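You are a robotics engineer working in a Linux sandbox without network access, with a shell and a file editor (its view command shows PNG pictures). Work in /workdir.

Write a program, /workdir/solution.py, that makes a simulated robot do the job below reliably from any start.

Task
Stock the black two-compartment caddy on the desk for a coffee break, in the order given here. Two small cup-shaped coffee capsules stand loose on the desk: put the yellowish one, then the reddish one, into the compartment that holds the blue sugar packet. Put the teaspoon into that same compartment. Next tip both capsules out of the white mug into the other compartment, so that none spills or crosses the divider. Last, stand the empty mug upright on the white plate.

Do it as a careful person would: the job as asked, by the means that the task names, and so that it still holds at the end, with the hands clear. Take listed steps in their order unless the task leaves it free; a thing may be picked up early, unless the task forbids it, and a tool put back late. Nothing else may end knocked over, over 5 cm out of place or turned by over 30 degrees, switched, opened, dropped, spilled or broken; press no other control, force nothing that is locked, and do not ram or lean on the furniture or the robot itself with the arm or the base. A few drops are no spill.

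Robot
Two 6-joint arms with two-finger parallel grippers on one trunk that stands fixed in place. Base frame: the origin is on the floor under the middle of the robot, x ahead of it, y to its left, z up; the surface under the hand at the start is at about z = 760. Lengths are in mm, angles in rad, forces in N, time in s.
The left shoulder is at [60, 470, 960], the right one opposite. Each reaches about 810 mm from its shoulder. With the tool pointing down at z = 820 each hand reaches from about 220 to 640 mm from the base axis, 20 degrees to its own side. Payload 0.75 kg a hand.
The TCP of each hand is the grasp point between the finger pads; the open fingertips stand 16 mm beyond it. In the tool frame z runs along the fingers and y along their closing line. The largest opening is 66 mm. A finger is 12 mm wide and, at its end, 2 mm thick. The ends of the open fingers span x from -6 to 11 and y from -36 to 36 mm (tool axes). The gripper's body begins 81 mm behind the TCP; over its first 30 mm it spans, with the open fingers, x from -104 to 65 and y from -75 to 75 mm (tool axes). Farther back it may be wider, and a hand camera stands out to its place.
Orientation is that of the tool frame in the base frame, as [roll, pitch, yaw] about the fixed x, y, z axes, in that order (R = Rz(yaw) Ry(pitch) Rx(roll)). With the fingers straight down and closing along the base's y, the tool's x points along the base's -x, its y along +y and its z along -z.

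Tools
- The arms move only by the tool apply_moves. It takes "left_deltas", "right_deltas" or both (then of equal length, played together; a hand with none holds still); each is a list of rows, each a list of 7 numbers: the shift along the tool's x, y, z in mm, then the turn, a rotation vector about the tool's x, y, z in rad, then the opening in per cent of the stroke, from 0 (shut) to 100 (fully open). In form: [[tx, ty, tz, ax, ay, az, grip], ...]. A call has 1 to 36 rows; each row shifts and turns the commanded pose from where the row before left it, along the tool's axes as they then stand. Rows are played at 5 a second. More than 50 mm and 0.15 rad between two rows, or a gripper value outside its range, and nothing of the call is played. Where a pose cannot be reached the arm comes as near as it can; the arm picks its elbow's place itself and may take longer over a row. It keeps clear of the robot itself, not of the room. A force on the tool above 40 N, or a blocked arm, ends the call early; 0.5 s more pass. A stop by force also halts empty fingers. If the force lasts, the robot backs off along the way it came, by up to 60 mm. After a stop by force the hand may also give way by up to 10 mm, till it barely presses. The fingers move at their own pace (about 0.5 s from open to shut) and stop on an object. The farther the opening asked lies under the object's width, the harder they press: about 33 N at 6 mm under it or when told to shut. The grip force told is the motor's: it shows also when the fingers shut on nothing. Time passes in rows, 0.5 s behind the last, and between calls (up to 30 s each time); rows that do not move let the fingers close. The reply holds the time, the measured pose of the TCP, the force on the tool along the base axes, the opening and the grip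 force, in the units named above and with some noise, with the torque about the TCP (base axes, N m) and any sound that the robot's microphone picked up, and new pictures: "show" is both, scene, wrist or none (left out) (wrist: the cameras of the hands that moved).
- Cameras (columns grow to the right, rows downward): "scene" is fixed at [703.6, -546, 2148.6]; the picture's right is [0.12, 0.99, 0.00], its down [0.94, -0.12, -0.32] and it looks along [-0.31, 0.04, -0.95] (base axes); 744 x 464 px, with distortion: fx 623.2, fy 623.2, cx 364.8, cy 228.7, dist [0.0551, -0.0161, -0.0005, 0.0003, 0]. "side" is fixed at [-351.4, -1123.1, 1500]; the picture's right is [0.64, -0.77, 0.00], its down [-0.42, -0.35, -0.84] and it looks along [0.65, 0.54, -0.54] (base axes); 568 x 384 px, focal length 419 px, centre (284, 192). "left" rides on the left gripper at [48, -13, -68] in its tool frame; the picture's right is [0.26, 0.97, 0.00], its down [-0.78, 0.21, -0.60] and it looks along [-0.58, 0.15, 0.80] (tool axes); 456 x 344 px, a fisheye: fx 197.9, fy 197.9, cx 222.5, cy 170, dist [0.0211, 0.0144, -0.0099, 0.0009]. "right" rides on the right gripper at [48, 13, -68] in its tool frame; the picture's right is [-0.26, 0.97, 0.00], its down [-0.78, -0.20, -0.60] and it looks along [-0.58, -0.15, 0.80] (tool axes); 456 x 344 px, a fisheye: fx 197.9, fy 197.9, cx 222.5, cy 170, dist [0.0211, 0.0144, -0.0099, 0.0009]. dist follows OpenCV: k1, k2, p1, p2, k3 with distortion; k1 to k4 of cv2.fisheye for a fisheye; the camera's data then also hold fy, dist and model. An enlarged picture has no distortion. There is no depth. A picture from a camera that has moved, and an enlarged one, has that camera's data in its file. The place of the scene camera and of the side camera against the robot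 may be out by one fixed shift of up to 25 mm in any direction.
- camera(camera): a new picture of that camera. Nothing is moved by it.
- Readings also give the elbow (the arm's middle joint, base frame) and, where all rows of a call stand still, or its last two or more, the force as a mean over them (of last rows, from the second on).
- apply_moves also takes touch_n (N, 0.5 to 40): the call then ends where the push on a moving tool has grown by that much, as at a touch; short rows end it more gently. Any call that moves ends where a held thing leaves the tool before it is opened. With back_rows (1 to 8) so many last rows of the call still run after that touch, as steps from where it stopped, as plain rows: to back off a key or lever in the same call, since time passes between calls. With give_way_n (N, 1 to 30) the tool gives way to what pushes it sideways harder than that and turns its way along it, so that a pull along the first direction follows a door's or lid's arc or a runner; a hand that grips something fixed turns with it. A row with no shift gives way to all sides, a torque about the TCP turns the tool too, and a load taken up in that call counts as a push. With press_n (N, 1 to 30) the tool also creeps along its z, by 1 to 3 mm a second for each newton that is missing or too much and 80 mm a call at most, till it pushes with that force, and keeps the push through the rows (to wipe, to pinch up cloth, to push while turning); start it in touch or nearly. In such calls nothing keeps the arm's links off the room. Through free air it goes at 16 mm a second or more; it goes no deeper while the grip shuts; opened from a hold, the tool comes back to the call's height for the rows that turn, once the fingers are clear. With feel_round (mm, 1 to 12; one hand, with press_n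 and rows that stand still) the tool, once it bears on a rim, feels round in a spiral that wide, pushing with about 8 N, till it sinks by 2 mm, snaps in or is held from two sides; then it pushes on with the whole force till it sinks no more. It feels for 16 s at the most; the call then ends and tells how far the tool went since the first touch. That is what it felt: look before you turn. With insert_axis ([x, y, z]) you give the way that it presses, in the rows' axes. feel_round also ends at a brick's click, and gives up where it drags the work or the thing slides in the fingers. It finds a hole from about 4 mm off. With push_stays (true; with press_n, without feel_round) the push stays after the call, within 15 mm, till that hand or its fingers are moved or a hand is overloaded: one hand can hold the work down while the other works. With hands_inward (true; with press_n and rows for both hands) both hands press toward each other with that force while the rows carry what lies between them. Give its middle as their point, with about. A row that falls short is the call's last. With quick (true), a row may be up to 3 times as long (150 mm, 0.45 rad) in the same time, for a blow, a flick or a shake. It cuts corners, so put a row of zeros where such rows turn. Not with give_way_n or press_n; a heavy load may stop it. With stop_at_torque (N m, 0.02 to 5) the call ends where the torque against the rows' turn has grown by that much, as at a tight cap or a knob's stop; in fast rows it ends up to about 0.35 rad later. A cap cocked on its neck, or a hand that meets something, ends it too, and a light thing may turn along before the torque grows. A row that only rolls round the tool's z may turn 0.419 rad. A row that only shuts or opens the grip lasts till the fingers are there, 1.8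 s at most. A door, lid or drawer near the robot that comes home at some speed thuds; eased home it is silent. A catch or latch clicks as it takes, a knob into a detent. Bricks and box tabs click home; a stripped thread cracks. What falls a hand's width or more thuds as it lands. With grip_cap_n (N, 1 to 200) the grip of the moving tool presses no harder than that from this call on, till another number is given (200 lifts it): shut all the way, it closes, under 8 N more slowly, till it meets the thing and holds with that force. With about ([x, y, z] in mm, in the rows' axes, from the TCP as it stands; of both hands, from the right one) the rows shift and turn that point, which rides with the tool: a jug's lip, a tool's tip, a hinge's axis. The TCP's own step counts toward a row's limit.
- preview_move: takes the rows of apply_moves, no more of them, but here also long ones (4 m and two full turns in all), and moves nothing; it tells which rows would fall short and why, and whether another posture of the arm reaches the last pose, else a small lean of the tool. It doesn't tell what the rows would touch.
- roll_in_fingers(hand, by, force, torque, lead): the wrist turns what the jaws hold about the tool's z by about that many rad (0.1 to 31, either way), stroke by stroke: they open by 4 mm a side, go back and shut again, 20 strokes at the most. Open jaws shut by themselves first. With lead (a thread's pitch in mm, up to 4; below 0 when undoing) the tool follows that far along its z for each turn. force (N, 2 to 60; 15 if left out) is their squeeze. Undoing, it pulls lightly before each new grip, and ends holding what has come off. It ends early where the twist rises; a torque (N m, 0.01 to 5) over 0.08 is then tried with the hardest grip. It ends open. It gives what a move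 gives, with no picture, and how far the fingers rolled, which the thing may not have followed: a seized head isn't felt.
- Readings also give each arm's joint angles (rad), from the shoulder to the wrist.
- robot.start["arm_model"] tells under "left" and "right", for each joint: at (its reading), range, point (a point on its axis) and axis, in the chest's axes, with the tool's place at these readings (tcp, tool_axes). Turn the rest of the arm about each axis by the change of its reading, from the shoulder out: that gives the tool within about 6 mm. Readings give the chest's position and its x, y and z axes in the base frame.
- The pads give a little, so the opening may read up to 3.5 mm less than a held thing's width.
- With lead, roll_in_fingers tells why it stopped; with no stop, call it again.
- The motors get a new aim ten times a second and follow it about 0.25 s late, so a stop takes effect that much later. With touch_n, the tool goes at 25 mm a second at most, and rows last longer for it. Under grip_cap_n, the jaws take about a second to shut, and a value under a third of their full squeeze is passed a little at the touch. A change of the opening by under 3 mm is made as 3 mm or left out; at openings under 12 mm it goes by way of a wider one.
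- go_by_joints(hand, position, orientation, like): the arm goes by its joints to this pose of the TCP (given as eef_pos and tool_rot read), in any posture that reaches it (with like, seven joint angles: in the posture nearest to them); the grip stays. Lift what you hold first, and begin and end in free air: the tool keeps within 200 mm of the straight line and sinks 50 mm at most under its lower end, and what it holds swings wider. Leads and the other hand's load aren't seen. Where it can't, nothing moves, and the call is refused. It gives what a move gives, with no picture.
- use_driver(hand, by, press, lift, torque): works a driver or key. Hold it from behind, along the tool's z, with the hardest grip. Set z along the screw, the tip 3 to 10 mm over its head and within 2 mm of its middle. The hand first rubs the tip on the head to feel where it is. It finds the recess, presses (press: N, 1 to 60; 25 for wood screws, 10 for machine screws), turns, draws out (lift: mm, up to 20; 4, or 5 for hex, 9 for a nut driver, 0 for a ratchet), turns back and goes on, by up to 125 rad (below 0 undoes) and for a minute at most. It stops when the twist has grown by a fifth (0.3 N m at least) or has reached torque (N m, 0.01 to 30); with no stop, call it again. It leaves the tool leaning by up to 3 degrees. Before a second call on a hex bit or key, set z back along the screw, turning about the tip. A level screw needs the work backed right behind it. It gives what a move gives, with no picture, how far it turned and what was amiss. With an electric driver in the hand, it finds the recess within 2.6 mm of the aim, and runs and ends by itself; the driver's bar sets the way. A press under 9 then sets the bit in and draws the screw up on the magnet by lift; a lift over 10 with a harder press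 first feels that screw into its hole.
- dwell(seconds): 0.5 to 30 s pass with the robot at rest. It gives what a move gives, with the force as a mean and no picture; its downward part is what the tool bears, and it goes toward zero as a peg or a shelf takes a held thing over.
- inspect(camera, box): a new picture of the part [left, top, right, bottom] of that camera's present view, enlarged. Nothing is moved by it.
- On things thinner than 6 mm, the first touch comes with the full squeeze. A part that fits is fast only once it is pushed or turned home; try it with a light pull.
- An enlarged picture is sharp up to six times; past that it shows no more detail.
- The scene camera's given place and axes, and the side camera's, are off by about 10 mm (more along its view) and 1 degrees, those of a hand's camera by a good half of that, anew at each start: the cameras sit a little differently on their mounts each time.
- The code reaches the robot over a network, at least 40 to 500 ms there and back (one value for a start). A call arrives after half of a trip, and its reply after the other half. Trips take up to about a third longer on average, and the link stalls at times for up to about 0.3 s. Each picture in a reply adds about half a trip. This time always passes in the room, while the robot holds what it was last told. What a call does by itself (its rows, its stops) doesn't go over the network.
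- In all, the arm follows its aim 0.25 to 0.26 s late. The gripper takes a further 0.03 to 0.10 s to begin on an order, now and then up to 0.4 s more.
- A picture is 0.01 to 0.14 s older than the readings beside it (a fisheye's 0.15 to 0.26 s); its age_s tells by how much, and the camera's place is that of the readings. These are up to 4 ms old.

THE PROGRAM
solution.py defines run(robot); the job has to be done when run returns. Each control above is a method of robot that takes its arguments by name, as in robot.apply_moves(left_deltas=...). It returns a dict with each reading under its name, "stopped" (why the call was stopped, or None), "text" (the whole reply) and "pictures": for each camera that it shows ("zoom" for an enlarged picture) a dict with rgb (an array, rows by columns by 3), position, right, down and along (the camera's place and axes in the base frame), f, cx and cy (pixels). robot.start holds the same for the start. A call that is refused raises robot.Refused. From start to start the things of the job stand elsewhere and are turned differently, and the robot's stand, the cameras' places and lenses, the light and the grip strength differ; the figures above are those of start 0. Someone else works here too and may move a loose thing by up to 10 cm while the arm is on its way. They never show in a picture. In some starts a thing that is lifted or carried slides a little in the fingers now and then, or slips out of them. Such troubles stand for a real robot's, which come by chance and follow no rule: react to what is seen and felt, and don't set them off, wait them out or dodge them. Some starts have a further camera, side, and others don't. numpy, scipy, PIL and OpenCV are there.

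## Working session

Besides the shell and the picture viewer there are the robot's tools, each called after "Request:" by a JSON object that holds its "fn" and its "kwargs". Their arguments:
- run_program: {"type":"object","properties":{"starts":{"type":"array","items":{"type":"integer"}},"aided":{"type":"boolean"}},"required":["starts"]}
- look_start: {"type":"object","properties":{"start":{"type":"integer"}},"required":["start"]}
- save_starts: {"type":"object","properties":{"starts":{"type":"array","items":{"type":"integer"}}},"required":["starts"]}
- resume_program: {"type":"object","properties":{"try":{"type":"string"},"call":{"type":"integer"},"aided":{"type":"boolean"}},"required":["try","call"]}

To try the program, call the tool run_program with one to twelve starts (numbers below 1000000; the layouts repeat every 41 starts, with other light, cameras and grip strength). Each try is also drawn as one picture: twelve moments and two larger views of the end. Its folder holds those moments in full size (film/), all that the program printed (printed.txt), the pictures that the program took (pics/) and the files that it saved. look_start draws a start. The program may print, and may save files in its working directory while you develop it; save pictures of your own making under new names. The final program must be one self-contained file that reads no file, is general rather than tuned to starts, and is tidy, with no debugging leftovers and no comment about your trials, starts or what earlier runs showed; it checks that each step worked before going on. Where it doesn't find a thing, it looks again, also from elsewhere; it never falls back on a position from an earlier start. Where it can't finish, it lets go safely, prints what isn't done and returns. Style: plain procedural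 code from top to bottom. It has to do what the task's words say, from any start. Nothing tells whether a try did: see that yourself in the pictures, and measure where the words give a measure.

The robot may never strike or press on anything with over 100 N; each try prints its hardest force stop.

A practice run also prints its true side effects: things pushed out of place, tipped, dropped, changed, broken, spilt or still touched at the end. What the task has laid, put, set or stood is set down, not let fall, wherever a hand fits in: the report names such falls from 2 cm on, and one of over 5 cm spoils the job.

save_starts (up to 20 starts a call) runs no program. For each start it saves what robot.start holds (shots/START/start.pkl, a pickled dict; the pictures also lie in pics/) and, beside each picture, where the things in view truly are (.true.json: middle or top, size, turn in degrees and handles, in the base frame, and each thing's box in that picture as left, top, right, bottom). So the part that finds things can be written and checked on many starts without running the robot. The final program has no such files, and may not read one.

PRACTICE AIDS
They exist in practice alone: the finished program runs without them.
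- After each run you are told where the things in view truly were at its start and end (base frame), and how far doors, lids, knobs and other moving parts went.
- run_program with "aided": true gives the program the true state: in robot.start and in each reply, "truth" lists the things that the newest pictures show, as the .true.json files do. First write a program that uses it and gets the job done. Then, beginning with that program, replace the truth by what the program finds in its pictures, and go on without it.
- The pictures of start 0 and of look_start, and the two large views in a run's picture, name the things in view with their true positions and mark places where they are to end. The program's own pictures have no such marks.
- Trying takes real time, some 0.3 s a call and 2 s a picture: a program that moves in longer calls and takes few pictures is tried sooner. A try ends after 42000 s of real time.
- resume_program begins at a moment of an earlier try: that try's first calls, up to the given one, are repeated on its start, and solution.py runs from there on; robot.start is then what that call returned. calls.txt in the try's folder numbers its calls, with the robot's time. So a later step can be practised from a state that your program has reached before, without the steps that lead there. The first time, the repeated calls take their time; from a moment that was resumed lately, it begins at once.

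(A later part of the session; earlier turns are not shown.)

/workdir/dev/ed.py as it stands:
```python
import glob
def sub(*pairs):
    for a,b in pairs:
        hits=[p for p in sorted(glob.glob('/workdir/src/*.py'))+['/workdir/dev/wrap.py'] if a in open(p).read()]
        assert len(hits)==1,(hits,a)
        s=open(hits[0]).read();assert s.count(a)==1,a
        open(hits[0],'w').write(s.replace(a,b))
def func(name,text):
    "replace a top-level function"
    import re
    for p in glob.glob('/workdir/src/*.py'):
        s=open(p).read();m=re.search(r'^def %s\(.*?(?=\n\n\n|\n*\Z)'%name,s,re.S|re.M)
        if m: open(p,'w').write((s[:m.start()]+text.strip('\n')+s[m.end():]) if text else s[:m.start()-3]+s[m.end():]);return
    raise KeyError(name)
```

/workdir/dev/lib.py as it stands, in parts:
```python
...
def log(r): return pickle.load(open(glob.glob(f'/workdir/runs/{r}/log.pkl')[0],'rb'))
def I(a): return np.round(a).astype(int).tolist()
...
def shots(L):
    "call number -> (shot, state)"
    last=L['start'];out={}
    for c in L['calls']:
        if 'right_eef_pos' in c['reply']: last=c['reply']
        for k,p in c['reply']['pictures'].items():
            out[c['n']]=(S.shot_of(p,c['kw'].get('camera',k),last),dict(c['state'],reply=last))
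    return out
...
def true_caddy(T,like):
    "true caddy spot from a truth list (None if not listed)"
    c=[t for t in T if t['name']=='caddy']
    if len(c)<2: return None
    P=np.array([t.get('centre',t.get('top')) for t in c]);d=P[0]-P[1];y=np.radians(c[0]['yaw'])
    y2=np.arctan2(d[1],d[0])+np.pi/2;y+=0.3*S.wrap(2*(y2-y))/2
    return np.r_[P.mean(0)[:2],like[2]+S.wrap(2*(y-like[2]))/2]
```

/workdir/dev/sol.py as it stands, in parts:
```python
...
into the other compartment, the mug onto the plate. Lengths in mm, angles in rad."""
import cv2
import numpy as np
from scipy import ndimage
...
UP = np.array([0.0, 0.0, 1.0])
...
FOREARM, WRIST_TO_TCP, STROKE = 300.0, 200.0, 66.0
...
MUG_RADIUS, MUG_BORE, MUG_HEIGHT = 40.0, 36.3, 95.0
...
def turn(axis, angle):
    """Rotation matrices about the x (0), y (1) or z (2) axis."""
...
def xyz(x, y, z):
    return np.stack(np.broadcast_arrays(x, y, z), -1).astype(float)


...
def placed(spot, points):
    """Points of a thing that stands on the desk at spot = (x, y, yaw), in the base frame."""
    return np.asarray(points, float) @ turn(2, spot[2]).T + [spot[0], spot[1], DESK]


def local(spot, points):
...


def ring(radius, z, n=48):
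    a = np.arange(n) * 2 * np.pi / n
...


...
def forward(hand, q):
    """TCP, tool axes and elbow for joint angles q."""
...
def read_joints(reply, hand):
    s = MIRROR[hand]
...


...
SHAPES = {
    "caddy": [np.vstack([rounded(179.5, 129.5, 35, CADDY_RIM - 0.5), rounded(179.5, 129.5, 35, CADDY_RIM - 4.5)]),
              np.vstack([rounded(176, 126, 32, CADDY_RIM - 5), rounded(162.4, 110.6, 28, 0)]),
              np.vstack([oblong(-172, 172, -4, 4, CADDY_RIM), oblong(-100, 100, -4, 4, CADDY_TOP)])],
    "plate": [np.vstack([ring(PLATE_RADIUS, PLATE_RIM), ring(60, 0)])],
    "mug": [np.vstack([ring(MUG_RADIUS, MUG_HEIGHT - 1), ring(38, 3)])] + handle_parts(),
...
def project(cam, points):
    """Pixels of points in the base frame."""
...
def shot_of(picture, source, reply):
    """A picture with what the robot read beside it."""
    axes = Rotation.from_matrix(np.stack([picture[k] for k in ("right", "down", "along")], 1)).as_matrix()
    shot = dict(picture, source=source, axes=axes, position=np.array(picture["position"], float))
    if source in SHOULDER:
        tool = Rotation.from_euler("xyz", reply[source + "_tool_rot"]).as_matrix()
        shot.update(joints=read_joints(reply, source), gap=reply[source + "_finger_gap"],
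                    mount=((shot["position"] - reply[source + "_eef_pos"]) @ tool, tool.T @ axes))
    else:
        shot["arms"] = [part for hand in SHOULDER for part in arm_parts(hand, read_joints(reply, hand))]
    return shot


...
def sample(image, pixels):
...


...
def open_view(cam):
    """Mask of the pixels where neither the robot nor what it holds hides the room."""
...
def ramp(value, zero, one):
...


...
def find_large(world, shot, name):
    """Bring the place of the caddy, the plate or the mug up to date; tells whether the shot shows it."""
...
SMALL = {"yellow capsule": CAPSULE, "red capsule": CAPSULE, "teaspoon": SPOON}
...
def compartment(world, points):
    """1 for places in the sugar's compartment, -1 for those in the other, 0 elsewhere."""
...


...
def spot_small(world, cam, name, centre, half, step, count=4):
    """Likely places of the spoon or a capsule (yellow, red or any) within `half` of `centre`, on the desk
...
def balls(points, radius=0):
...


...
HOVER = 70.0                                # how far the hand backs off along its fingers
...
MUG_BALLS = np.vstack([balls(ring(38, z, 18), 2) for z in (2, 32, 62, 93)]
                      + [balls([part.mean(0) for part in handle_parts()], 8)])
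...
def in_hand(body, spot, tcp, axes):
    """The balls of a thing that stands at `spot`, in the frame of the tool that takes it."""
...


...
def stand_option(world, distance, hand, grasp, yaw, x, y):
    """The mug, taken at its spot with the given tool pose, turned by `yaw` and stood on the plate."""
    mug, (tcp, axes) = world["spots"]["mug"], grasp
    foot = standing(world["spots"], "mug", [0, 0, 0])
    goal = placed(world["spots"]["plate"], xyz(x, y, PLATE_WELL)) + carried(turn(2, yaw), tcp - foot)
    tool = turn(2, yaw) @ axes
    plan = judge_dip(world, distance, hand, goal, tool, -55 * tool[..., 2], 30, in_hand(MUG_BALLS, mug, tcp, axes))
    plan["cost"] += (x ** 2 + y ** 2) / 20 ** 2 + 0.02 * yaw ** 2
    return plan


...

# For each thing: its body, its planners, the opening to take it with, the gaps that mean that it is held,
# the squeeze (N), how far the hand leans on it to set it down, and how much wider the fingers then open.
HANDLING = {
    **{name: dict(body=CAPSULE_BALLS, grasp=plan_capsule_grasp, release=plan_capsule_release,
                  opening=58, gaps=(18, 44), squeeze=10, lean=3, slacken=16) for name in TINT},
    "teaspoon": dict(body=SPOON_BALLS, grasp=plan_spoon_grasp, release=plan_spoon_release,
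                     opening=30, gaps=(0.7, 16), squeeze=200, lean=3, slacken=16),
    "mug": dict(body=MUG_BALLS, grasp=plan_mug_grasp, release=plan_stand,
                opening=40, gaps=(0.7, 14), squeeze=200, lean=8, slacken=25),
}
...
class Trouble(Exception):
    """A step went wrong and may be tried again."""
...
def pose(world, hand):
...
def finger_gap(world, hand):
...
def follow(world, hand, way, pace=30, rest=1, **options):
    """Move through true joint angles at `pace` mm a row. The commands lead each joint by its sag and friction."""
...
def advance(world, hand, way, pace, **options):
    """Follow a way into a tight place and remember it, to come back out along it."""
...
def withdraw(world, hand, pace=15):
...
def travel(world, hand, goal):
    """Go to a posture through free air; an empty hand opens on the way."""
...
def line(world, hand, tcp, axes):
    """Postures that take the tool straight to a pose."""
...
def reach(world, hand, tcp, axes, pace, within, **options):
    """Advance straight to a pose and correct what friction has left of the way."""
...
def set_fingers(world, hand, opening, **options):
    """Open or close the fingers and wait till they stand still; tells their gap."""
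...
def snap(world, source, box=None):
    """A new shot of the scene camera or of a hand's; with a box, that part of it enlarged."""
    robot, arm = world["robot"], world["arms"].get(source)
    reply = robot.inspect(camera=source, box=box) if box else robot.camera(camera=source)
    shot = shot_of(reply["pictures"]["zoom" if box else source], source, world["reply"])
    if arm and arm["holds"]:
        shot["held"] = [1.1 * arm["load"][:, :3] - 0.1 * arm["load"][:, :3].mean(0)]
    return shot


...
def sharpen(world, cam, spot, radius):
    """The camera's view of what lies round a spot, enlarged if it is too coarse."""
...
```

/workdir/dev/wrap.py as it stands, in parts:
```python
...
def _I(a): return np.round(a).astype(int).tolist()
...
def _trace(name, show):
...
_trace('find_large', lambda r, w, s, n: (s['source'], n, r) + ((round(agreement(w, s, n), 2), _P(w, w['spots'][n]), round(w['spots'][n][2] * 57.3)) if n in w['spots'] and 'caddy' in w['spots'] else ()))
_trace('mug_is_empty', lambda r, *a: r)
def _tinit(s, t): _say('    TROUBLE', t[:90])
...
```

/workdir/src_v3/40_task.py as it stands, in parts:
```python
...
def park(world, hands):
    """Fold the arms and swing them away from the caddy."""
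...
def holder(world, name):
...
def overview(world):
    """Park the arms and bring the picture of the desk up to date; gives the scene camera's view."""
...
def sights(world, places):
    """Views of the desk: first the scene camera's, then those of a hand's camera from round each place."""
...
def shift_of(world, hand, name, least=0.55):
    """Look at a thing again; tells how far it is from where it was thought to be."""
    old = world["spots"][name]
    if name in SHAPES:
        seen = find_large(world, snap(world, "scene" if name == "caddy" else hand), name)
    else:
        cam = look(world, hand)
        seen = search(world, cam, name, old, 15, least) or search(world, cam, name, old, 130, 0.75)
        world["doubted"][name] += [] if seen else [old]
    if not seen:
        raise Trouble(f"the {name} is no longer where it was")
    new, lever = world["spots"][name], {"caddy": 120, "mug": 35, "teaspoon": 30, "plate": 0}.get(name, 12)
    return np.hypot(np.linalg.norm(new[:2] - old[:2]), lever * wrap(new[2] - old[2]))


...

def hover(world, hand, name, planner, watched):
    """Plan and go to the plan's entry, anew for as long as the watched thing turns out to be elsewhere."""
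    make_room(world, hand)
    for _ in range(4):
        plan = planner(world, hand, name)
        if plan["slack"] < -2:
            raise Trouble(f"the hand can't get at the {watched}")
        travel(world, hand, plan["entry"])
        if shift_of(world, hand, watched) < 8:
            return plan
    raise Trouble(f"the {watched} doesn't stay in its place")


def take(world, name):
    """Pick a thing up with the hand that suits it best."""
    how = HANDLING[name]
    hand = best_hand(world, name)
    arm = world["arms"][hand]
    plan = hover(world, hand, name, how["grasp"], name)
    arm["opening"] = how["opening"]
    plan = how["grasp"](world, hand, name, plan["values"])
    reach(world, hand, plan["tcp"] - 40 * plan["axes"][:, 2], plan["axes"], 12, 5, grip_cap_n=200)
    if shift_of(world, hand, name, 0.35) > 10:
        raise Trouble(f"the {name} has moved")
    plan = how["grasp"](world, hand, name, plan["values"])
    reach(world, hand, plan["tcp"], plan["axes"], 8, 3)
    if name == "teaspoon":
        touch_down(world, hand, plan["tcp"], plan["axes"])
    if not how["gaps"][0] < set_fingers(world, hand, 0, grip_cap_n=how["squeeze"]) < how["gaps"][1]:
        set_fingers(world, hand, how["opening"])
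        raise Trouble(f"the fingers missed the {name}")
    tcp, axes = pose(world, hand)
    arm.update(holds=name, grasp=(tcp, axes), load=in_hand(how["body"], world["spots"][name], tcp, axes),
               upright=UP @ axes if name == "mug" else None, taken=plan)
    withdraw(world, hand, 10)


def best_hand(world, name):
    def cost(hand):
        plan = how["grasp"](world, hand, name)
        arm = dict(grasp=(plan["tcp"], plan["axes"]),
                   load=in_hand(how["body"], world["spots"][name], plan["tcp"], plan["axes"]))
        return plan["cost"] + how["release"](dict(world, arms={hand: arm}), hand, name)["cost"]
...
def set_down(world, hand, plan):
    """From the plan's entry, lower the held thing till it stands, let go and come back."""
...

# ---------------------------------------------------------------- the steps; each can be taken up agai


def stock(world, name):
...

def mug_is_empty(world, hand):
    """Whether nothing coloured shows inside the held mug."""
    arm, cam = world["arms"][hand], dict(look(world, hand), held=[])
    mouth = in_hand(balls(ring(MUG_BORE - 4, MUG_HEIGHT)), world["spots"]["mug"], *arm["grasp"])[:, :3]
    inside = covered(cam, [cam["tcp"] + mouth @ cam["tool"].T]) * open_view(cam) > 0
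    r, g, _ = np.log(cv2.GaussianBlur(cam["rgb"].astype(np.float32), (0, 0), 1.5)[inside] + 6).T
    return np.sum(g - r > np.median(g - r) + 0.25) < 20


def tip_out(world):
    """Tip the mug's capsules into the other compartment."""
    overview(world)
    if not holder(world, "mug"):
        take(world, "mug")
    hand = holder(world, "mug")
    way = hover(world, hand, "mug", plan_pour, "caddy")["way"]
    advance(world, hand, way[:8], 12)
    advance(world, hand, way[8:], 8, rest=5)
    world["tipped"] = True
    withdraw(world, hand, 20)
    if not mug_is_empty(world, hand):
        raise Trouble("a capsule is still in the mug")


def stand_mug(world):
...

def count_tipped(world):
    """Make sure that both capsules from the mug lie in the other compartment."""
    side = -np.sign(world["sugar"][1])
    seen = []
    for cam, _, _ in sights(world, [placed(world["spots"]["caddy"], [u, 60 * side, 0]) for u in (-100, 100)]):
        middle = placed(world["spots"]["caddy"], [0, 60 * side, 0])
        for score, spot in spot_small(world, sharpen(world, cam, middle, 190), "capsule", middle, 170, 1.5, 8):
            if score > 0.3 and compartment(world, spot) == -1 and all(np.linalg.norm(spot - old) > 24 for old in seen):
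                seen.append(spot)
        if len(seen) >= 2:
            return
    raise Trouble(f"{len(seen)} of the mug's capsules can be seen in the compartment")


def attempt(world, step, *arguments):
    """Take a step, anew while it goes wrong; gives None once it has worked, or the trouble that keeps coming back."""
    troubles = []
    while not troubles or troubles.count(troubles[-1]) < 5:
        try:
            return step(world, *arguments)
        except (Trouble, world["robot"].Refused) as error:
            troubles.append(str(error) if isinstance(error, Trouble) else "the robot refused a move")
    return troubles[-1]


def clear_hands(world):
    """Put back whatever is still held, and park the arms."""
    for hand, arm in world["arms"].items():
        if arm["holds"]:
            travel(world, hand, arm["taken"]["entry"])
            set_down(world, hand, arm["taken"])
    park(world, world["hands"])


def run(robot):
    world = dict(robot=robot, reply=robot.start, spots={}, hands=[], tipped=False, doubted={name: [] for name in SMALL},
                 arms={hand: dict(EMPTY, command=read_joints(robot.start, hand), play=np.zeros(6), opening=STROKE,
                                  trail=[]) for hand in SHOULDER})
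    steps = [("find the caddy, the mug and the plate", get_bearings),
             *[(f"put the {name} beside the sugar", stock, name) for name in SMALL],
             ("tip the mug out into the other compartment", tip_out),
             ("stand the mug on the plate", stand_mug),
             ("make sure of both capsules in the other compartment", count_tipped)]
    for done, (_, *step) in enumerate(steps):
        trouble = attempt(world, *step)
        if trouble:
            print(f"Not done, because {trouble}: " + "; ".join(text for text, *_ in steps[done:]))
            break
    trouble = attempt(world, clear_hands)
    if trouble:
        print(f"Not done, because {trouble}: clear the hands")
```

```bash
cd /workdir/dev && python3 - <<'E'
from ed import *
sub(("goal, tool, -55 * tool[..., 2], 30,","goal, tool, -HOVER * tool[..., 2], 30,"),
    ('''        shot["held"] = [1.1 * arm["load"][:, :3] - 0.1 * arm["load"][:, :3].mean(0)]''',
     '''        spot, (tcp, axes) = world["spots"][arm["holds"]], arm["grasp"]
        shot["held"] = [(placed(spot, part) - tcp) @ axes for part in {**SHAPES, **SMALL}[arm["holds"]]]'''),
    ('''        seen = find_large(world, snap(world, "scene" if name == "caddy" else hand), name)''',
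     '''        sources = {"caddy": ["scene", hand], "plate": [hand, "scene"], "mug": [hand]}[name]
        seen = any(find_large(world, snap(world, source), name) for source in sources)'''),
    ('''        if shift_of(world, hand, watched) < 8:''','''        if not mug_has_slid(world, hand) and shift_of(world, hand, watched) < 8:'''),
    ('''    arm = world["arms"][hand]
    withdraw(world, hand)
''','''    arm = world["arms"][hand]
    if not arm["holds"] and arm["opening"] == 0:
        set_fingers(world, hand, min(finger_gap(world, hand) + 20, STROKE))
    withdraw(world, hand)
'''),
    ("each can be taken up agai\n\n","each can be taken up again\n"),
    ('''             ("stand the mug on the plate", stand_mug),
             ("make sure of both capsules in the other compartment", count_tipped)]''','''             ("stand the mug on the plate", stand_mug)]'''),
    ("import cv2\n","from itertools import chain\n\nimport cv2\n"),
    ("_trace('mug_is_empty', lambda r, *a: r)","_trace('mug_has_slid', lambda r, w, h: (r, _I(local(w['spots']['mug'], w['arms'][h]['grasp'][0]))) if w['arms'][h]['holds'] == 'mug' else '')"),
    ('''def hover(world''','''def note_grasp(world, hand, name, tcp, axes):
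    """Note that the hand holds a thing as if it had taken it, at its spot, with this tool pose."""
    world["arms"][hand].update(holds=name, grasp=(tcp, axes), upright=UP @ axes if name == "mug" else None,
                               load=in_hand(HANDLING[name]["body"], world["spots"][name], tcp, axes))


def rim_edges(world, hand, tcps, tools):
    """The edges that the hand's camera sees along the held mug's rim, for each of the given grasps."""
    cam, band = dict(look(world, hand), held=[]), balls([ring(r, MUG_HEIGHT, 40) for r in np.arange(29, 48, 1.5)])
    pixels = project(cam, cam["tcp"] + in_hand(band, world["spots"]["mug"], tcps, tools)[..., :3] @ cam["tool"].T)
    image = cv2.GaussianBlur(np.log(cam["rgb"][..., 2].astype(np.float32) + 20), (0, 0), 1)
    light, seen = (sample(layer, pixels).reshape(len(tcps), -1, 40) for layer in (image, open_view(cam)))
    edges = ramp(np.abs(np.diff(light, axis=1)), 0, 0.2)
    edges = ((edges - edges.mean(1, keepdims=True)) * seen[:, 1:] * seen[:, :-1]).reshape(len(tcps), -1)
    return edges / np.maximum(np.linalg.norm(edges, axis=1, keepdims=True), 2)


def mug_has_slid(world, hand):
    """Whether the hand holds the mug and it has moved in the fingers; if so, its new place there is noted."""
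    arm = world["arms"][hand]
    if arm["holds"] != "mug":
        return False
    tcp, axes, edges = arm["rim"]
    slide, pivot = (a.ravel() for a in np.meshgrid(np.arange(0, 42, 1.5), np.arange(-0.4, 0.41, 0.04)))
    tcps, tools = tcp + slide[:, None] * UP, axes @ turn(1, pivot)
    likeness = rim_edges(world, hand, tcps, tools) @ edges * (1 - pivot ** 2)
    moved = np.abs(in_hand(MUG_BALLS, world["spots"]["mug"], tcps, tools) - arm["load"]).max((1, 2)) > 7
    best = np.argmax(likeness)
    if likeness[best] < max(likeness[~moved].max() + 0.1, 0.3):
        return False
    note_grasp(world, hand, "mug", tcps[best], tools[best])
    return True


def hover(world'''))
func('take','''
def take(world, name):
    """Pick a thing up with the hand that suits it best."""
    how = HANDLING[name]
    hand = best_hand(world, name)
    arm = world["arms"][hand]
    plan = hover(world, hand, name, how["grasp"], name)
    arm["opening"] = how["opening"]
    plan = how["grasp"](world, hand, name, plan["values"])
    reach(world, hand, plan["tcp"] - how["pause"] * plan["axes"][:, 2], plan["axes"], 12, 5, grip_cap_n=200)
    if shift_of(world, hand, name, 0.35) > 10:
        raise Trouble(f"the {name} has moved")
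    plan = how["grasp"](world, hand, name, plan["values"])
    reach(world, hand, plan["tcp"], plan["axes"], 8, 3)
    if name == "teaspoon":
        touch_desk(world, hand, plan["tcp"], plan["axes"])
        if abs(plan["axes"][2, 1]) > 0.15:      # the lower finger of a slanting hand rises as it closes
            set_fingers(world, hand, 14, grip_cap_n=how["squeeze"])
            touch_desk(world, hand, plan["tcp"], plan["axes"])
    if not how["gaps"][0] < set_fingers(world, hand, 0, grip_cap_n=how["squeeze"]) < how["gaps"][1]:
        raise Trouble(f"the fingers missed the {name}")
    tcp, axes = pose(world, hand)
    note_grasp(world, hand, name, tcp, axes)
    arm["entry"] = plan["entry"]
    if name == "mug":
        arm["rim"] = tcp, axes, rim_edges(world, hand, tcp[None], axes)[0]
    withdraw(world, hand, 10)
    mug_has_slid(world, hand)
''')
func('touch_down','''
def touch_desk(world, hand, tcp, axes):
    """Lower the hand from a pose till the desk holds it back, then take the pressure off again."""
    def lower(by):
        goal = np.r_[tcp[:2], pose(world, hand)[0][2] - by]
        follow(world, hand, line(world, hand, goal, axes), 5)
        return pose(world, hand)[0][2] - goal[2]

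    lag = 0
    for _ in range(5):
        lag = max(lag + lower(5 - lag), 0)
        if lag > 3:
            lower(2 - lag)
            break
''')
func('mug_is_empty','''
def count_tipped(world, hand):
    """How many capsules, up to two, show in the compartment without sugar."""
    side, seen = -np.sign(world["sugar"][1]), []
    middle, *ends = placed(world["spots"]["caddy"], xyz([0, -100, 100], 60 * side, 0))
    for cam in chain((look(world, source) for source in (hand, "scene")), (cam for cam, *_ in sights(world, ends))):
        for score, spot in spot_small(world, sharpen(world, cam, middle, 190), "capsule", middle, 170, 1.5, 8):
            new = all(np.linalg.norm(spot[:2] - old) > 24 for old in seen)
            if score > 0.6 and compartment(world, spot) == -1 and new:
                seen.append(spot[:2])
        if len(seen) >= 2:
            return 2
    return len(seen)
''')
s=open('../src/40_task.py').read()
a=s.index('def count_tipped(world):');b=s.index('def attempt(');open('../src/40_task.py','w').write(s[:a]+s[b:])
func('tip_out','''
def tip_out(world):
    """Tip the mug's capsules into the other compartment, little by little so that they leave it slowly."""
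    overview(world)
    if not holder(world, "mug"):
        take(world, "mug")
    hand = holder(world, "mug")
    way = hover(world, hand, "mug", plan_pour, "caddy")["way"]
    for part in np.split(way, range(10, len(way))):
        advance(world, hand, part, 12, rest=4)
    world["tipped"] = True
    withdraw(world, hand, 20)
    if count_tipped(world, hand) < 2:
        raise Trouble("the mug's capsules don't both show in the compartment")
''')
func('clear_hands','''
def clear_hands(world):
    """Put down what is still held, a mug that was tipped on the plate and all else where it was, and park the arms."""
    for hand, arm in world["arms"].items():
        if arm["holds"] == "mug" and world["tipped"]:
            attempt(world, stand_mug)
        if arm["holds"]:
            travel(world, hand, arm["entry"])
            set_down(world, hand, dict(entry=arm["entry"], tcp=arm["grasp"][0], axes=arm["grasp"][1]))
    park(world, world["hands"])
''')
sub(("opening=58, gaps=(18, 44), squeeze=10,","pause=40, opening=58, gaps=(18, 44), squeeze=10,"),
    ("opening=30, gaps=(0.7, 16), squeeze=200,","pause=40, opening=30, gaps=(0.7, 16), squeeze=60,"),
    ("opening=40, gaps=(0.7, 14), squeeze=200,","pause=52, opening=40, gaps=(0.7, 14), squeeze=200,"),
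    ('''its planners, the opening to take it with, the gaps that mean that it is held,
# the squeeze (N), how far the hand leans on it to set it down, and how much wider the fingers then open.''',
'''its planners, how far above it the hand pauses for a last look, the opening to take it
# with, the gaps that mean that it is held, the squeeze (N), how far the hand leans on it to set it down, and how
# much wider the fingers then open.'''))
E
cd .. && ./build.sh && cat dev/summ.py
```

```text
from lib import *
import re
for f in sorted(glob.glob('../runs/%s*/log.txt'%sys.argv[1])):
    r=f.split('/')[2];n=0;T=[];sl=[];Fm=0;sc=[];ag=[]
    for l in open(f):
        if l[0].isdigit(): n=int(l.split()[0])
        if 'TROUBLE' in l: T.append('%d:%s'%(n,l.split('TROUBLE ')[1].strip().replace('the ','')[:48]))
        if 'Error' in l: T.append(l.strip())
        m=re.search(r'plan_(\w+) cost \S+ slack (\S+)',l)
        if m: last=(int(m[2]),m[1],n)
        if 'travel<hover' in l: sl.append(last)
        m=re.search(r'F(\[.*?\])',l)
        if m: Fm=max(Fm,np.linalg.norm(eval(m[1])))
        m=re.search(r'find_large (\(.*\))',l)
        if m and len(eval(m[1]))>3: e=eval(m[1]);ag.append((e[3],e[0][0],e[1],n))
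    print(r[4:],'F%d'%Fm,min(sl,default=0),min(ag,default=0),*T)
```

Request:
{"fn": "run_program", "kwargs": {"starts": [100,90,65,92,115,125], "aided": true}}

```text
start 100: the program ran to its end; ended at 332 s after 148 calls; force stops 0; side effects: none; picture: runs/028_start100/film.png
truly, at the start (base frame, mm): coffee capsule middle [540.0, -479.0, 773.0], turned -78.0 degrees; caddy top [517.0, -672.0, 764.0], turned 128.0 degrees; coffee capsule middle [727.0, -504.0, 773.0], turned 154.0 degrees; teaspoon middle [685.0, -441.0, 767.0], turned -154.0 degrees; coffee mug middle [201.0, -722.0, 807.0], turned 128.0 degrees; caddy top [425.0, -745.0, 764.0], turned 128.0 degrees; coffee capsule middle [222.0, -749.0, 780.0], turned 128.0 degrees; coffee capsule middle [201.0, -722.0, 780.0], turned 128.0 degrees; used plate middle [220.0, -908.0, 770.0], turned 128.0 degrees
truly, at the end (base frame, mm): coffee capsule middle [483.0, -649.0, 777.0], turned -70.0 degrees; caddy top [518.0, -672.0, 764.0], turned 128.0 degrees; coffee capsule middle [441.0, -595.0, 777.0], turned 105.0 degrees; teaspoon middle [493.0, -606.0, 771.0], turned -53.0 degrees; coffee mug middle [208.0, -894.0, 814.0], turned 129.0 degrees; caddy top [426.0, -744.0, 764.0], turned 128.0 degrees; coffee capsule middle [337.0, -688.0, 777.0], turned 111.0 degrees; coffee capsule middle [381.0, -659.0, 777.0], turned 96.0 degrees; used plate middle [220.0, -908.0, 770.0], turned 128.0 degrees
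truly, parts that move: handwheel turns from 0 (shut) to 360 (open) degrees: -0 at the start, -0 to -0 on the way, -0 at the end; stitch selector turns from 0 (shut) to 70 (open) degrees: 0 at the start, 0 to 0 on the way, 0 at the end; winder spindle turns from 0 (shut) to 360 (open) degrees: 0 at the start, 0 to 0 on the way, 0 at the end; sewing speed dial turns from 0 (shut) to 70 (open) degrees: 0 at the start, 0 to 0 on the way, 0 at the end; letter scale tare button slides from 0 (shut) to 2 (open) mm: -0 at the start, -0 to -0 on the way, -0 at the end; charger contact 1 slides from 0 (shut) to 4 (open) mm: -0 at the start, -0 to -0 on the way, -0 at the end; charger contact 2 slides from 0 (shut) to 4 (open) mm: -0 at the start, -0 to -0 on the way, -0 at the end; sewing machine switch turns from 0 (shut) to 20 (open) degrees: -0 at the start, -0 to -0 on the way, -0 at the end

start 90: the program ran to its end; ended at 275 s after 126 calls; force stops 0; side effects: none; picture: runs/028_start90/film.png
truly, at the start (base frame, mm): coffee capsule middle [597.0, -608.0, 773.0], turned 62.0 degrees; caddy top [417.0, -769.0, 764.0], turned 132.0 degrees; coffee capsule middle [517.0, -610.0, 773.0], turned 110.0 degrees; teaspoon middle [439.0, -508.0, 767.0], turned 29.0 degrees; coffee mug middle [105.0, -839.0, 807.0], turned 132.0 degrees; caddy top [331.0, -848.0, 764.0], turned 132.0 degrees; coffee capsule middle [128.0, -865.0, 780.0], turned 132.0 degrees; coffee capsule middle [106.0, -840.0, 780.0], turned 132.0 degrees; used plate middle [166.0, -1034.0, 770.0], turned -54.0 degrees
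truly, at the end (base frame, mm): coffee capsule middle [354.0, -721.0, 777.0], turned 92.0 degrees; caddy top [418.0, -769.0, 764.0], turned 132.0 degrees; coffee capsule middle [394.0, -764.0, 777.0], turned 150.0 degrees; teaspoon middle [389.0, -702.0, 771.0], turned 133.0 degrees; coffee mug middle [164.0, -1020.0, 814.0], turned 66.0 degrees; caddy top [331.0, -848.0, 764.0], turned 132.0 degrees; coffee capsule middle [261.0, -749.0, 777.0], turned -102.0 degrees; coffee capsule middle [305.0, -786.0, 777.0], turned -87.0 degrees; used plate middle [166.0, -1034.0, 770.0], turned -54.0 degrees
truly, parts that move: stitch selector turns from 0 (shut) to 70 (open) degrees: 0 at the start, 0 to 0 on the way, 0 at the end; handwheel turns from 0 (shut) to 360 (open) degrees: -0 at the start, -0 to -0 on the way, -0 at the end; winder spindle turns from 0 (shut) to 360 (open) degrees: 0 at the start, 0 to 0 on the way, 0 at the end; sewing speed dial turns from 0 (shut) to 70 (open) degrees: 0 at the start, 0 to 0 on the way, 0 at the end; sewing machine switch turns from 0 (shut) to 20 (open) degrees: -0 at the start, -0 to -0 on the way, -0 at the end; bobbin cover slides from 0 (shut) to 28 (open) mm: 0 at the start, 0 to 0 on the way, 0 at the end; letter scale tare button slides from 0 (shut) to 2 (open) mm: -0 at the start, -0 to -0 on the way, -0 at the end

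start 65: the program ran to its end; ended at 304 s after 127 calls; force stops 0; side effects: none; picture: runs/028_start65/film.png
truly, at the start (base frame, mm): coffee capsule middle [330.0, -306.0, 773.0], turned 32.0 degrees; caddy top [448.0, -484.0, 764.0], turned 175.0 degrees; coffee capsule middle [387.0, -313.0, 773.0], turned 142.0 degrees; teaspoon middle [409.0, -178.0, 767.0], turned -56.0 degrees; coffee mug middle [266.0, -748.0, 807.0], turned 175.0 degrees; caddy top [438.0, -601.0, 764.0], turned 175.0 degrees; coffee capsule middle [301.0, -751.0, 780.0], turned 175.0 degrees; coffee capsule middle [267.0, -748.0, 780.0], turned 175.0 degrees; used plate middle [447.0, -805.0, 770.0], turned 4.0 degrees; sharpener crank middle [420.0, 469.0, 801.0], turned to 0.0 degrees (shut 0.0, open 360.0); shavings drawer middle [411.0, 524.0, 780.0], slid to 0.0 (shut 0.0, open 60.0); blunt pencil middle [423.0, 393.0, 763.0], turned 176.0 degrees; blunt pencil middle [421.0, 368.0, 763.0], turned 174.0 degrees; stitch selector middle [599.0, -308.0, 965.0], turned to 0.0 degrees (shut 0.0, open 70.0)
truly, at the end (base frame, mm): coffee capsule middle [407.0, -494.0, 777.0], turned -37.0 degrees; caddy top [448.0, -484.0, 764.0], turned 175.0 degrees; coffee capsule middle [347.0, -479.0, 777.0], turned 175.0 degrees; teaspoon middle [431.0, -461.0, 771.0], turned 176.0 degrees; coffee mug middle [443.0, -788.0, 814.0], turned 98.0 degrees; caddy top [438.0, -601.0, 764.0], turned 175.0 degrees; coffee capsule middle [369.0, -617.0, 777.0], turned -177.0 degrees; coffee capsule middle [291.0, -597.0, 785.0], turned -5.0 degrees; used plate middle [447.0, -805.0, 770.0], turned 4.0 degrees; sharpener crank middle [420.0, 469.0, 801.0], turned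 to 0.0 degrees (shut 0.0, open 360.0); shavings drawer middle [411.0, 524.0, 780.0], slid to 0.0 (shut 0.0, open 60.0); blunt pencil middle [423.0, 393.0, 763.0], turned 176.0 degrees; blunt pencil middle [421.0, 368.0, 763.0], turned 174.0 degrees
truly, parts that move: sharpener crank turns from 0 (shut) to 360 (open) degrees: 0 at the start, 0 to 0 on the way, 0 at the end; shavings drawer slides from 0 (shut) to 60 (open) mm: 0 at the start, 0 to 0 on the way, 0 at the end; stitch selector turns from 0 (shut) to 70 (open) degrees: 0 at the start, 0 to 0 on the way, 0 at the end; handwheel turns from 0 (shut) to 360 (open) degrees: -0 at the start, -0 to -0 on the way, -0 at the end; winder spindle turns from 0 (shut) to 360 (open) degrees: 0 at the start, 0 to 0 on the way, 0 at the end; charger contact 1 slides from 0 (shut) to 4 (open) mm: -0 at the start, -0 to -0 on the way, -0 at the end; charger contact 2 slides from 0 (shut) to 4 (open) mm: -0 at the start, -0 to -0 on the way, -0 at the end; charger contact 3 slides from 0 (shut) to 4 (open) mm: -0 at the start, -0 to -0 on the way, -0 at the end

start 92: the program ran to its end; ended at 335 s after 160 calls; force stops 0; side effects: none; picture: runs/028_start92/film.png
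truly, at the start (base frame, mm): coffee capsule middle [271.0, 128.0, 773.0], turned -127.0 degrees; caddy top [408.0, -25.0, 764.0], turned 177.0 degrees; coffee capsule middle [279.0, 192.0, 773.0], turned -34.0 degrees; teaspoon middle [358.0, 254.0, 767.0], turned 71.0 degrees; coffee mug middle [238.0, -296.0, 807.0], turned 177.0 degrees; caddy top [403.0, -142.0, 764.0], turned 177.0 degrees; coffee capsule middle [272.0, -298.0, 780.0], turned 177.0 degrees; coffee capsule middle [238.0, -296.0, 780.0], turned 177.0 degrees; used plate middle [391.0, -403.0, 770.0], turned 177.0 degrees; sewing start key middle [578.0, 429.0, 950.0], slid to -0.0 (shut 0.0, open 3.0); presser foot lever middle [623.0, 474.0, 965.0], turned to 0.1 degrees (shut 0.0, open 50.0); bobbin cover middle [567.0, 430.0, 830.0], slid to 0.0 (shut 0.0, open 28.0); wound bobbin middle [578.0, 429.0, 822.0], turned 177.0 degrees; stitch selector middle [552.0, 157.0, 965.0], turned to 0.0 degrees (shut 0.0, open 70.0); presser foot middle [618.0, 427.0, 848.0], slid to -0.0 (shut 0.0, open 6.0)
truly, at the end (base frame, mm): coffee capsule middle [317.0, -33.0, 777.0], turned -87.0 degrees; caddy top [408.0, -24.0, 764.0], turned 177.0 degrees; coffee capsule middle [371.0, -34.0, 777.0], turned 100.0 degrees; teaspoon middle [330.0, 6.0, 771.0], turned 174.0 degrees; coffee mug middle [380.0, -399.0, 814.0], turned 165.0 degrees; caddy top [402.0, -141.0, 764.0], turned 177.0 degrees; coffee capsule middle [379.0, -137.0, 777.0], turned 154.0 degrees; coffee capsule middle [309.0, -166.0, 777.0], turned 44.0 degrees; used plate middle [391.0, -403.0, 770.0], turned 177.0 degrees; sewing start key middle [578.0, 429.0, 950.0], slid to -0.0 (shut 0.0, open 3.0); rubber stamp middle [373.0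, -783.0, 794.0], turned -93.0 degrees; ink pad middle [294.0, -779.0, 766.0], turned -93.0 degrees; flat battery middle [479.0, -662.0, 766.0], turned -179.0 degrees; flat battery middle [478.0, -690.0, 766.0], turned 172.0 degrees; battery charger middle [518.0, -569.0, 776.0], turned -93.0 degrees; bobbin cover middle [567.0, 430.0, 830.0], slid to 0.0 (shut 0.0, open 28.0)
truly, parts that move: sewing start key slides from 0 (shut) to 3 (open) mm: -0 at the start, -0 to -0 on the way, -0 at the end; presser foot lever turns from 0 (shut) to 50 (open) degrees: 0.1 at the start, 0.1 to 0.1 on the way, 0.1 at the end; bobbin cover slides from 0 (shut) to 28 (open) mm: 0 at the start, 0 to 0 on the way, 0 at the end; stitch selector turns from 0 (shut) to 70 (open) degrees: 0 at the start, 0 to 0 on the way, 0 at the end; presser foot slides from 0 (shut) to 6 (open) mm: -0 at the start, -0 to -0 on the way, -0 at the end; charger contact 4 slides from 0 (shut) to 4 (open) mm: -0 at the start, -0 to -0 on the way, -0 at the end; presser bar slides from 0 (shut) to 16 (open) mm: 0 at the start, 0 to 0 on the way, 0 at the end; handwheel turns from 0 (shut) to 360 (open) degrees: -0 at the start, -0 to -0 on the way, -0 at the end

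start 115: the program ran to its end; ended at 329 s after 142 calls; force stops 0; side effects: none; picture: runs/028_start115/film.png
truly, at the start (base frame, mm): coffee capsule middle [433.0, -356.0, 773.0], turned 3.0 degrees; caddy top [433.0, -461.0, 764.0], turned 176.0 degrees; coffee capsule middle [413.0, -266.0, 773.0], turned 1.0 degrees; teaspoon middle [376.0, -198.0, 767.0], turned -178.0 degrees; coffee mug middle [255.0, -727.0, 807.0], turned 176.0 degrees; caddy top [424.0, -578.0, 764.0], turned 176.0 degrees; coffee capsule middle [289.0, -730.0, 780.0], turned 176.0 degrees; coffee capsule middle [256.0, -727.0, 780.0], turned 176.0 degrees; used plate middle [430.0, -817.0, 770.0], turned 176.0 degrees; sharpener crank middle [394.0, 492.0, 801.0], turned to 0.0 degrees (shut 0.0, open 360.0); stitch selector middle [582.0, -283.0, 965.0], turned to 0.0 degrees (shut 0.0, open 70.0); shavings drawer middle [384.0, 547.0, 780.0], slid to 0.0 (shut 0.0, open 60.0); winder spindle middle [656.0, -286.0, 1033.0], turned to 0.0 degrees (shut 0.0, open 360.0); blunt pencil middle [398.0, 415.0, 763.0], turned 176.0 degrees; blunt pencil middle [396.0, 391.0, 763.0], turned 175.0 degrees; handwheel middle [651.0, -358.0, 975.0], turned to -0.0 degrees (shut 0.0, open 360.0)
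truly, at the end (base frame, mm): coffee capsule middle [408.0, -472.0, 777.0], turned -12.0 degrees; caddy top [433.0, -461.0, 764.0], turned 176.0 degrees; coffee capsule middle [346.0, -464.0, 777.0], turned 25.0 degrees; teaspoon middle [376.0, -436.0, 771.0], turned -5.0 degrees; coffee mug middle [425.0, -794.0, 814.0], turned 100.0 degrees; caddy top [424.0, -578.0, 764.0], turned 176.0 degrees; coffee capsule middle [504.0, -567.0, 777.0], turned 152.0 degrees; coffee capsule middle [569.0, -560.0, 777.0], turned -76.0 degrees; used plate middle [430.0, -817.0, 770.0], turned 176.0 degrees; sharpener crank middle [394.0, 492.0, 801.0], turned to 0.0 degrees (shut 0.0, open 360.0); shavings drawer middle [384.0, 547.0, 780.0], slid to 0.0 (shut 0.0, open 60.0); blunt pencil middle [398.0, 415.0, 763.0], turned 176.0 degrees; blunt pencil middle [396.0, 391.0, 763.0], turned 175.0 degrees
truly, parts that move: sharpener crank turns from 0 (shut) to 360 (open) degrees: 0 at the start, 0 to 0 on the way, 0 at the end; stitch selector turns from 0 (shut) to 70 (open) degrees: 0 at the start, 0 to 0 on the way, 0 at the end; shavings drawer slides from 0 (shut) to 60 (open) mm: 0 at the start, 0 to 0 on the way, 0 at the end; winder spindle turns from 0 (shut) to 360 (open) degrees: 0 at the start, 0 to 0 on the way, 0 at the end; handwheel turns from 0 (shut) to 360 (open) degrees: -0 at the start, -0 to -0 on the way, -0 at the end; letter scale tare button slides from 0 (shut) to 2 (open) mm: -0 at the start, -0 to -0 on the way, -0 at the end; charger contact 1 slides from 0 (shut) to 4 (open) mm: -0 at the start, -0 to -0 on the way, -0 at the end; charger contact 2 slides from 0 (shut) to 4 (open) mm: -0 at the start, -0 to -0 on the way, -0 at the end

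start 125: the program ran to its end; ended at 291 s after 134 calls; force stops 0; side effects: none; picture: runs/028_start125/film.png
truly, at the start (base frame, mm): coffee capsule middle [297.0, -270.0, 773.0], turned -148.0 degrees; caddy top [429.0, -468.0, 764.0], turned 177.0 degrees; coffee capsule middle [450.0, -176.0, 773.0], turned -143.0 degrees; teaspoon middle [391.0, -193.0, 767.0], turned 86.0 degrees; coffee mug middle [255.0, -736.0, 807.0], turned 177.0 degrees; caddy top [422.0, -585.0, 764.0], turned 177.0 degrees; coffee capsule middle [290.0, -738.0, 780.0], turned 177.0 degrees; coffee capsule middle [256.0, -736.0, 780.0], turned 177.0 degrees; used plate middle [406.0, -846.0, 770.0], turned 177.0 degrees; sharpener crank middle [377.0, 485.0, 801.0], turned to 0.0 degrees (shut 0.0, open 360.0); shavings drawer middle [367.0, 539.0, 780.0], slid to 0.0 (shut 0.0, open 60.0); stitch selector middle [576.0, -288.0, 965.0], turned to 0.0 degrees (shut 0.0, open 70.0); blunt pencil middle [383.0, 408.0, 763.0], turned 177.0 degrees; blunt pencil middle [381.0, 383.0, 763.0], turned 176.0 degrees; winder spindle middle [651.0, -289.0, 1033.0], turned to 0.0 degrees (shut 0.0, open 360.0); handwheel middle [646.0, -361.0, 975.0], turned to -0.0 degrees (shut 0.0, open 360.0)
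truly, at the end (base frame, mm): coffee capsule middle [373.0, -480.0, 777.0], turned -110.0 degrees; caddy top [430.0, -468.0, 764.0], turned 176.0 degrees; coffee capsule middle [307.0, -458.0, 777.0], turned 170.0 degrees; teaspoon middle [367.0, -443.0, 771.0], turned -5.0 degrees; coffee mug middle [394.0, -844.0, 814.0], turned 165.0 degrees; caddy top [423.0, -584.0, 764.0], turned 176.0 degrees; coffee capsule middle [561.0, -563.0, 777.0], turned -82.0 degrees; coffee capsule middle [531.0, -562.0, 777.0], turned 41.0 degrees; used plate middle [406.0, -846.0, 770.0], turned 177.0 degrees; sharpener crank middle [377.0, 485.0, 801.0], turned to 0.0 degrees (shut 0.0, open 360.0); shavings drawer middle [367.0, 539.0, 780.0], slid to 0.0 (shut 0.0, open 60.0); blunt pencil middle [383.0, 408.0, 763.0], turned 177.0 degrees; blunt pencil middle [381.0, 383.0, 763.0], turned 176.0 degrees
truly, parts that move: sharpener crank turns from 0 (shut) to 360 (open) degrees: 0 at the start, 0 to 0 on the way, 0 at the end; shavings drawer slides from 0 (shut) to 60 (open) mm: 0 at the start, 0 to 0 on the way, 0 at the end; stitch selector turns from 0 (shut) to 70 (open) degrees: 0 at the start, 0 to 0 on the way, 0 at the end; winder spindle turns from 0 (shut) to 360 (open) degrees: 0 at the start, 0 to 0 on the way, 0 at the end; handwheel turns from 0 (shut) to 360 (open) degrees: -0 at the start, -0 to -0 on the way, -0 at the end; charger contact 1 slides from 0 (shut) to 4 (open) mm: -0 at the start, -0 to -0 on the way, -0 at the end; charger contact 2 slides from 0 (shut) to 4 (open) mm: -0 at the start, -0 to -0 on the way, -0 at the end; letter scale tare button slides from 0 (shut) to 2 (open) mm: -0 at the start, -0 to -0 on the way, -0 at the end
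```

```bash
cd /workdir/dev; cat > pours.py <<'E'
from lib import *
import re
for f in sorted(glob.glob('../runs/%s*/log.txt'%sys.argv[1])):
    r=f.split('/')[2];L=log(r);o=[];tc=None;lips=[];F=0
    for c in L['calls']:
        st=c['state'];T=c['reply'].get('truth',[])
        if 'caddy' in st.get('spots',{}):
            t=true_caddy(T,st['spots']['caddy']);tc=tc if t is None else t
        if c['st']==['tip_out']:
            h=S.holder(st,'mug');p,R,_=S.forward(h,S.read_joints(c['reply'],h)+st['errors'][h][:6]);F=max(F,np.linalg.norm(c['reply'][h+'_wrist_force']))
            X=S.local(st['spots']['caddy'],p+S.in_hand(S.balls(np.vstack([S.ring(40,95),[0,0,0],[0,0,1]])),st['spots']['mug'],*st['arms'][h]['grasp'])[:,:3]@R.T)
            tilt=np.degrees(np.arccos((X[-1]-X[-2])[2]))
            if c['reply'].get('heard'): o.append('%dx@%d lip%s'%(c['reply']['heard'].count('thud'),tilt,I(X[np.argmin(X[:-2,2])])))
            end=[k for k in [I(S.local(tc,np.array(t['centre']))) for t in T if t['name']=='coffee capsule'] if not(k[1]>20 and k[2]==17)]
    txt=open(f).read()
    print(r[9:],*o,'end%d'%tilt,'F%d'%F,end,*re.findall(r'mug_has_slid \(True, (.*)\)',txt),*[m[0]+str([k[0] for k in eval(m[1])]) for m in re.findall(r'spot_small cap (.) 1.5 (.*)',txt)])
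E
python3 pours.py 028 | sed 's/, /,/g;s/0\././g'; python3 summ.py 028; python3 slides.py 028
```

```text
100 1x@110 lip[-76,-63,144] end124 F14 [[-99,-93,17],[-94,-41,17]] r[] s[.63,.59,.59,.56,.4,.39,.38,.38] s[.74,.69,.68,.65,.61,.48,.41,.38]
115 2x@125 lip[76,-51,204] end125 F4 [[143,-30,17]] [6,37,82] r[.66,.65,.49,.48,.44,.41,.39,.36] s[.82,.76,.63,.58,.58,.56,.54,.52] s[.82,.76,.63,.57,.56,.55,.53,.52] r[.31,.28,.28,.27,.26,.26] r[.43,.38,.33,.33,.33,.3,.28,.27] r[.35,.29] r[.26] r[.32,.29,.29,.29,.28,.28,.27,.27] r[.62,.55,.39,.32,.29,.26]
125 1x@110 lip[93,-54,184] end125 F6 [[137,-28,17],[107,-29,17]] r[.65,.62,.48,.38,.37,.29,.29,.28] s[.93,.65,.6,.6,.58,.56,.5,.47] s[.92,.6,.58,.58,.56,.55,.51,.5] r[] r[.33,.31,.31,.31,.3,.28,.28,.27] r[] r[.62,.57,.25]
65 2x@109 lip[-67,-73,121] end125 F14 [[-147,-67,25]] [7,36,75] r[.69,.47,.4,.39,.37,.36,.36,.34] s[.68,.65,.59,.59,.56,.52,.48,.47] s[.69,.66,.66,.66,.64,.64,.57,.51]
90 1x@120 lip[-69,-75,140] end124 F11 [[-120,-44,17],[-63,-37,17]] r[.38,.32,.29,.27,.27,.27,.25] s[.78,.75,.69,.57,.48,.4,.4,.38] s[.8,.75,.68,.64,.48,.37,.36,.36]
92 2x@109 lip[-68,-62,121] end125 F19 [[-23,-56,17],[-92,-88,17]] [3,38,79] r[.47,.39,.36,.26] s[.69,.6,.59,.55,.55,.51,.48,.46] s[.69,.69,.67,.66,.65,.64,.5,.46]
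start100 F29 (4, 'spoon_release', 95) (0.6, 'r', 'plate', 142) 46:red capsule is no longer where it was 58:red capsule doesn't stay in its place
start115 F26 (4, 'spoon_release', 68) (0.83, 's', 'mug', 17)
start125 F22 (4, 'spoon_release', 69) (0.84, 'r', 'mug', 133)
start65 F20 (4, 'spoon_release', 76) (0.87, 's', 'plate', 1)
start90 F27 (4, 'spoon_release', 75) (0.91, 's', 'caddy', 31)
start92 F27 (4, 'spoon_release', 108) (0.91, 'r', 'mug', 124) 47:yellow capsule slipped out of fingers
28_100 r72:z-1,x-5 t94:z-2,x-7 m117:z+3,x-6
28_115 t67:z+5,x-8 m86:z+12,x+13
28_125 y26:z+1,x+5 r47:z-1,x-7 t68:z-2,x-1 m90:z+2,x+6
28_65 y27:z+1,x-7 t75:z-1,x-11 m93:z+6,x+17
28_90 r50:z+2,x+6 t74:z-1,x+11 m95:z+2,x+17
28_92 y61:z+1,x+6 r84:z+9,x+7 t107:z-1,x+8 m127:z+11,x-4 y45:LOST(with z60)
```

```bash
cd /workdir/dev && cat > inhand.py <<'E'
from lib import *
for r in sys.argv[1:]:
    L=log(r);o=[];tc=None;last=None
    for c in L['calls']:
        st=c['state'];h=[h for h in st.get('arms',{}) if st['arms'][h]['holds']=='mug']
        if 'caddy' in st.get('spots',{}):
            t=true_caddy(c['reply'].get('truth',[]),st['spots']['caddy']);tc=tc if t is None else t
        if not h or 'right_eef_pos' not in c['reply']: continue
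        h=h[0];a=st['arms'][h];p,R,_=S.forward(h,S.read_joints(c['reply'],h)+st['errors'][h][:6])
        t=[t for t in c['reply']['truth'] if t['name']=='coffee mug']
        if not t: continue
        t=t[0];X=p+S.in_hand(S.balls([[19,0,47.5],[19,0,48.5]]),st['spots']['mug'],*a['rim'][:2])[:,:3]@R.T
        d=I((S.placed(st['spots']['caddy'],S.local(tc,np.array(t['centre'])))-X[0])@R)
        o.append('%d%s g%.1f t%d/%d %s'%(c['n'],c['st'][0][:2],c['reply'][h+'_finger_gap'],t['tilt'],round(np.degrees(np.arccos((X[1]-X[0])[2]))),d))
    print(r,I(S.in_hand(S.balls([19,0,47.5]),L['calls'][int(o[0].split()[0][:-2])]['state']['spots']['mug'],*a['rim'][:2])[0,:3]),'|'.join(o).replace(', ',','))
E
python3 inhand.py 028_start65 028_start90 028_start115; grep -h plan_pour ../runs/028_start{65,90,115}/log.txt | tail -20 | awk 'NR%3==0' | cut -c14-90
```

```text
028_start65 [-18, -34, 22] 95wi g4.6 t2/1 [-2,-4,0]|97tr g3.8 t50/50 [5,-1,-1]|100ti g3.8 t94/95 [6,0,1]|101ti g3.8 t99/100 [6,0,1]|102ti g3.8 t104/105 [7,0,1]|103ti g3.8 t109/110 [6,0,1]|104ti g3.8 t114/115 [6,1,2]|105ti g3.8 t119/120 [6,0,2]|106ti g3.8 t124/125 [6,0,2]|107wi g3.8 t49/49 [5,-1,-1]|112tr g3.8 t0/4 [16,-8,2]|116tr g3.4 t7/1 [0,-1,5]|118tr g3.4 t8/11 [8,4,4]|119tr g3.4 t4/11 [4,5,4]|122re g3.4 t4/11 [4,3,5]|123se g3.4 t3/11 [5,3,3]|124se g28.5 t0/11 [3,3,6]
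028_start90 [-19, -37, 20] 97wi g4.8 t1/1 [0,-1,0]|99tr g4.8 t48/51 [5,1,0]|102ti g4.8 t92/95 [6,1,1]|103ti g4.8 t97/100 [6,1,0]|104ti g4.8 t103/105 [6,0,1]|105ti g4.8 t107/110 [6,0,0]|106ti g4.8 t112/115 [6,0,0]|107ti g4.8 t117/120 [7,0,0]|108ti g4.8 t122/125 [6,0,0]|109wi g4.8 t47/50 [5,0,1]|114tr g4.8 t6/6 [16,-1,-2]|118tr g4.8 t1/1 [2,6,0]|121re g4.8 t2/0 [2,6,0]|122se g4.4 t4/1 [2,7,1]|123se g29.2 t0/1 [6,4,-2]
028_start115 [-20, -35, 22] 88wi g3.8 t3/0 [3,-4,2]|90tr g3.8 t50/50 [2,-1,1]|93ti g3.6 t95/95 [3,0,1]|94ti g3.6 t100/100 [3,-1,1]|95ti g3.6 t105/105 [3,0,1]|96ti g3.6 t110/110 [3,0,1]|97ti g3.6 t115/115 [4,0,1]|98ti g3.6 t120/120 [4,-1,1]|99ti g3.6 t125/125 [4,-1,2]|100wi g3.8 t49/49 [3,-1,1]|105tr g3.8 t1/4 [15,-3,1]|108tr g3.4 t42/35 [7,2,5]|111tr g3.4 t48/47 [1,-2,10]|114tr g3.4 t45/44 [2,0,10]|117tr g3.4 t45/45 [5,1,11]|120tr g3.4 t36/35 [1,-1,8]|121tr g3.4 t46/45 [3,2,8]|124tr g3.4 t38/37 [6,-1,11]|125tr g3.4 t40/39 [6,-1,11]|129tr g3.4 t4/4 [-1,-1,9]|130tr g3.4 t1/0 [-2,0,9]|132tr g3.4 t7/7 [6,2,10]|133tr g3.4 t7/8 [3,3,9]|136re g3.4 t5/6 [3,3,9]|137re g3.4 t6/7 [3,3,8]|138se g3.4 t6/6 [3,3,9]|139se g28.4 t0/7 [-2,4,12]
 cost 4.57 slack 11  [  3.3    0.14 -75.73  69.83 106.43  39.42 150.36]
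 cost 5.16 slack 8  [  3.37   0.28 -75.86  73.6  109.74  10.74  74.53]
 cost 4.66 slack 13  [  3.61   0.16 116.11  50.27 180.   -56.19  41.31]
```

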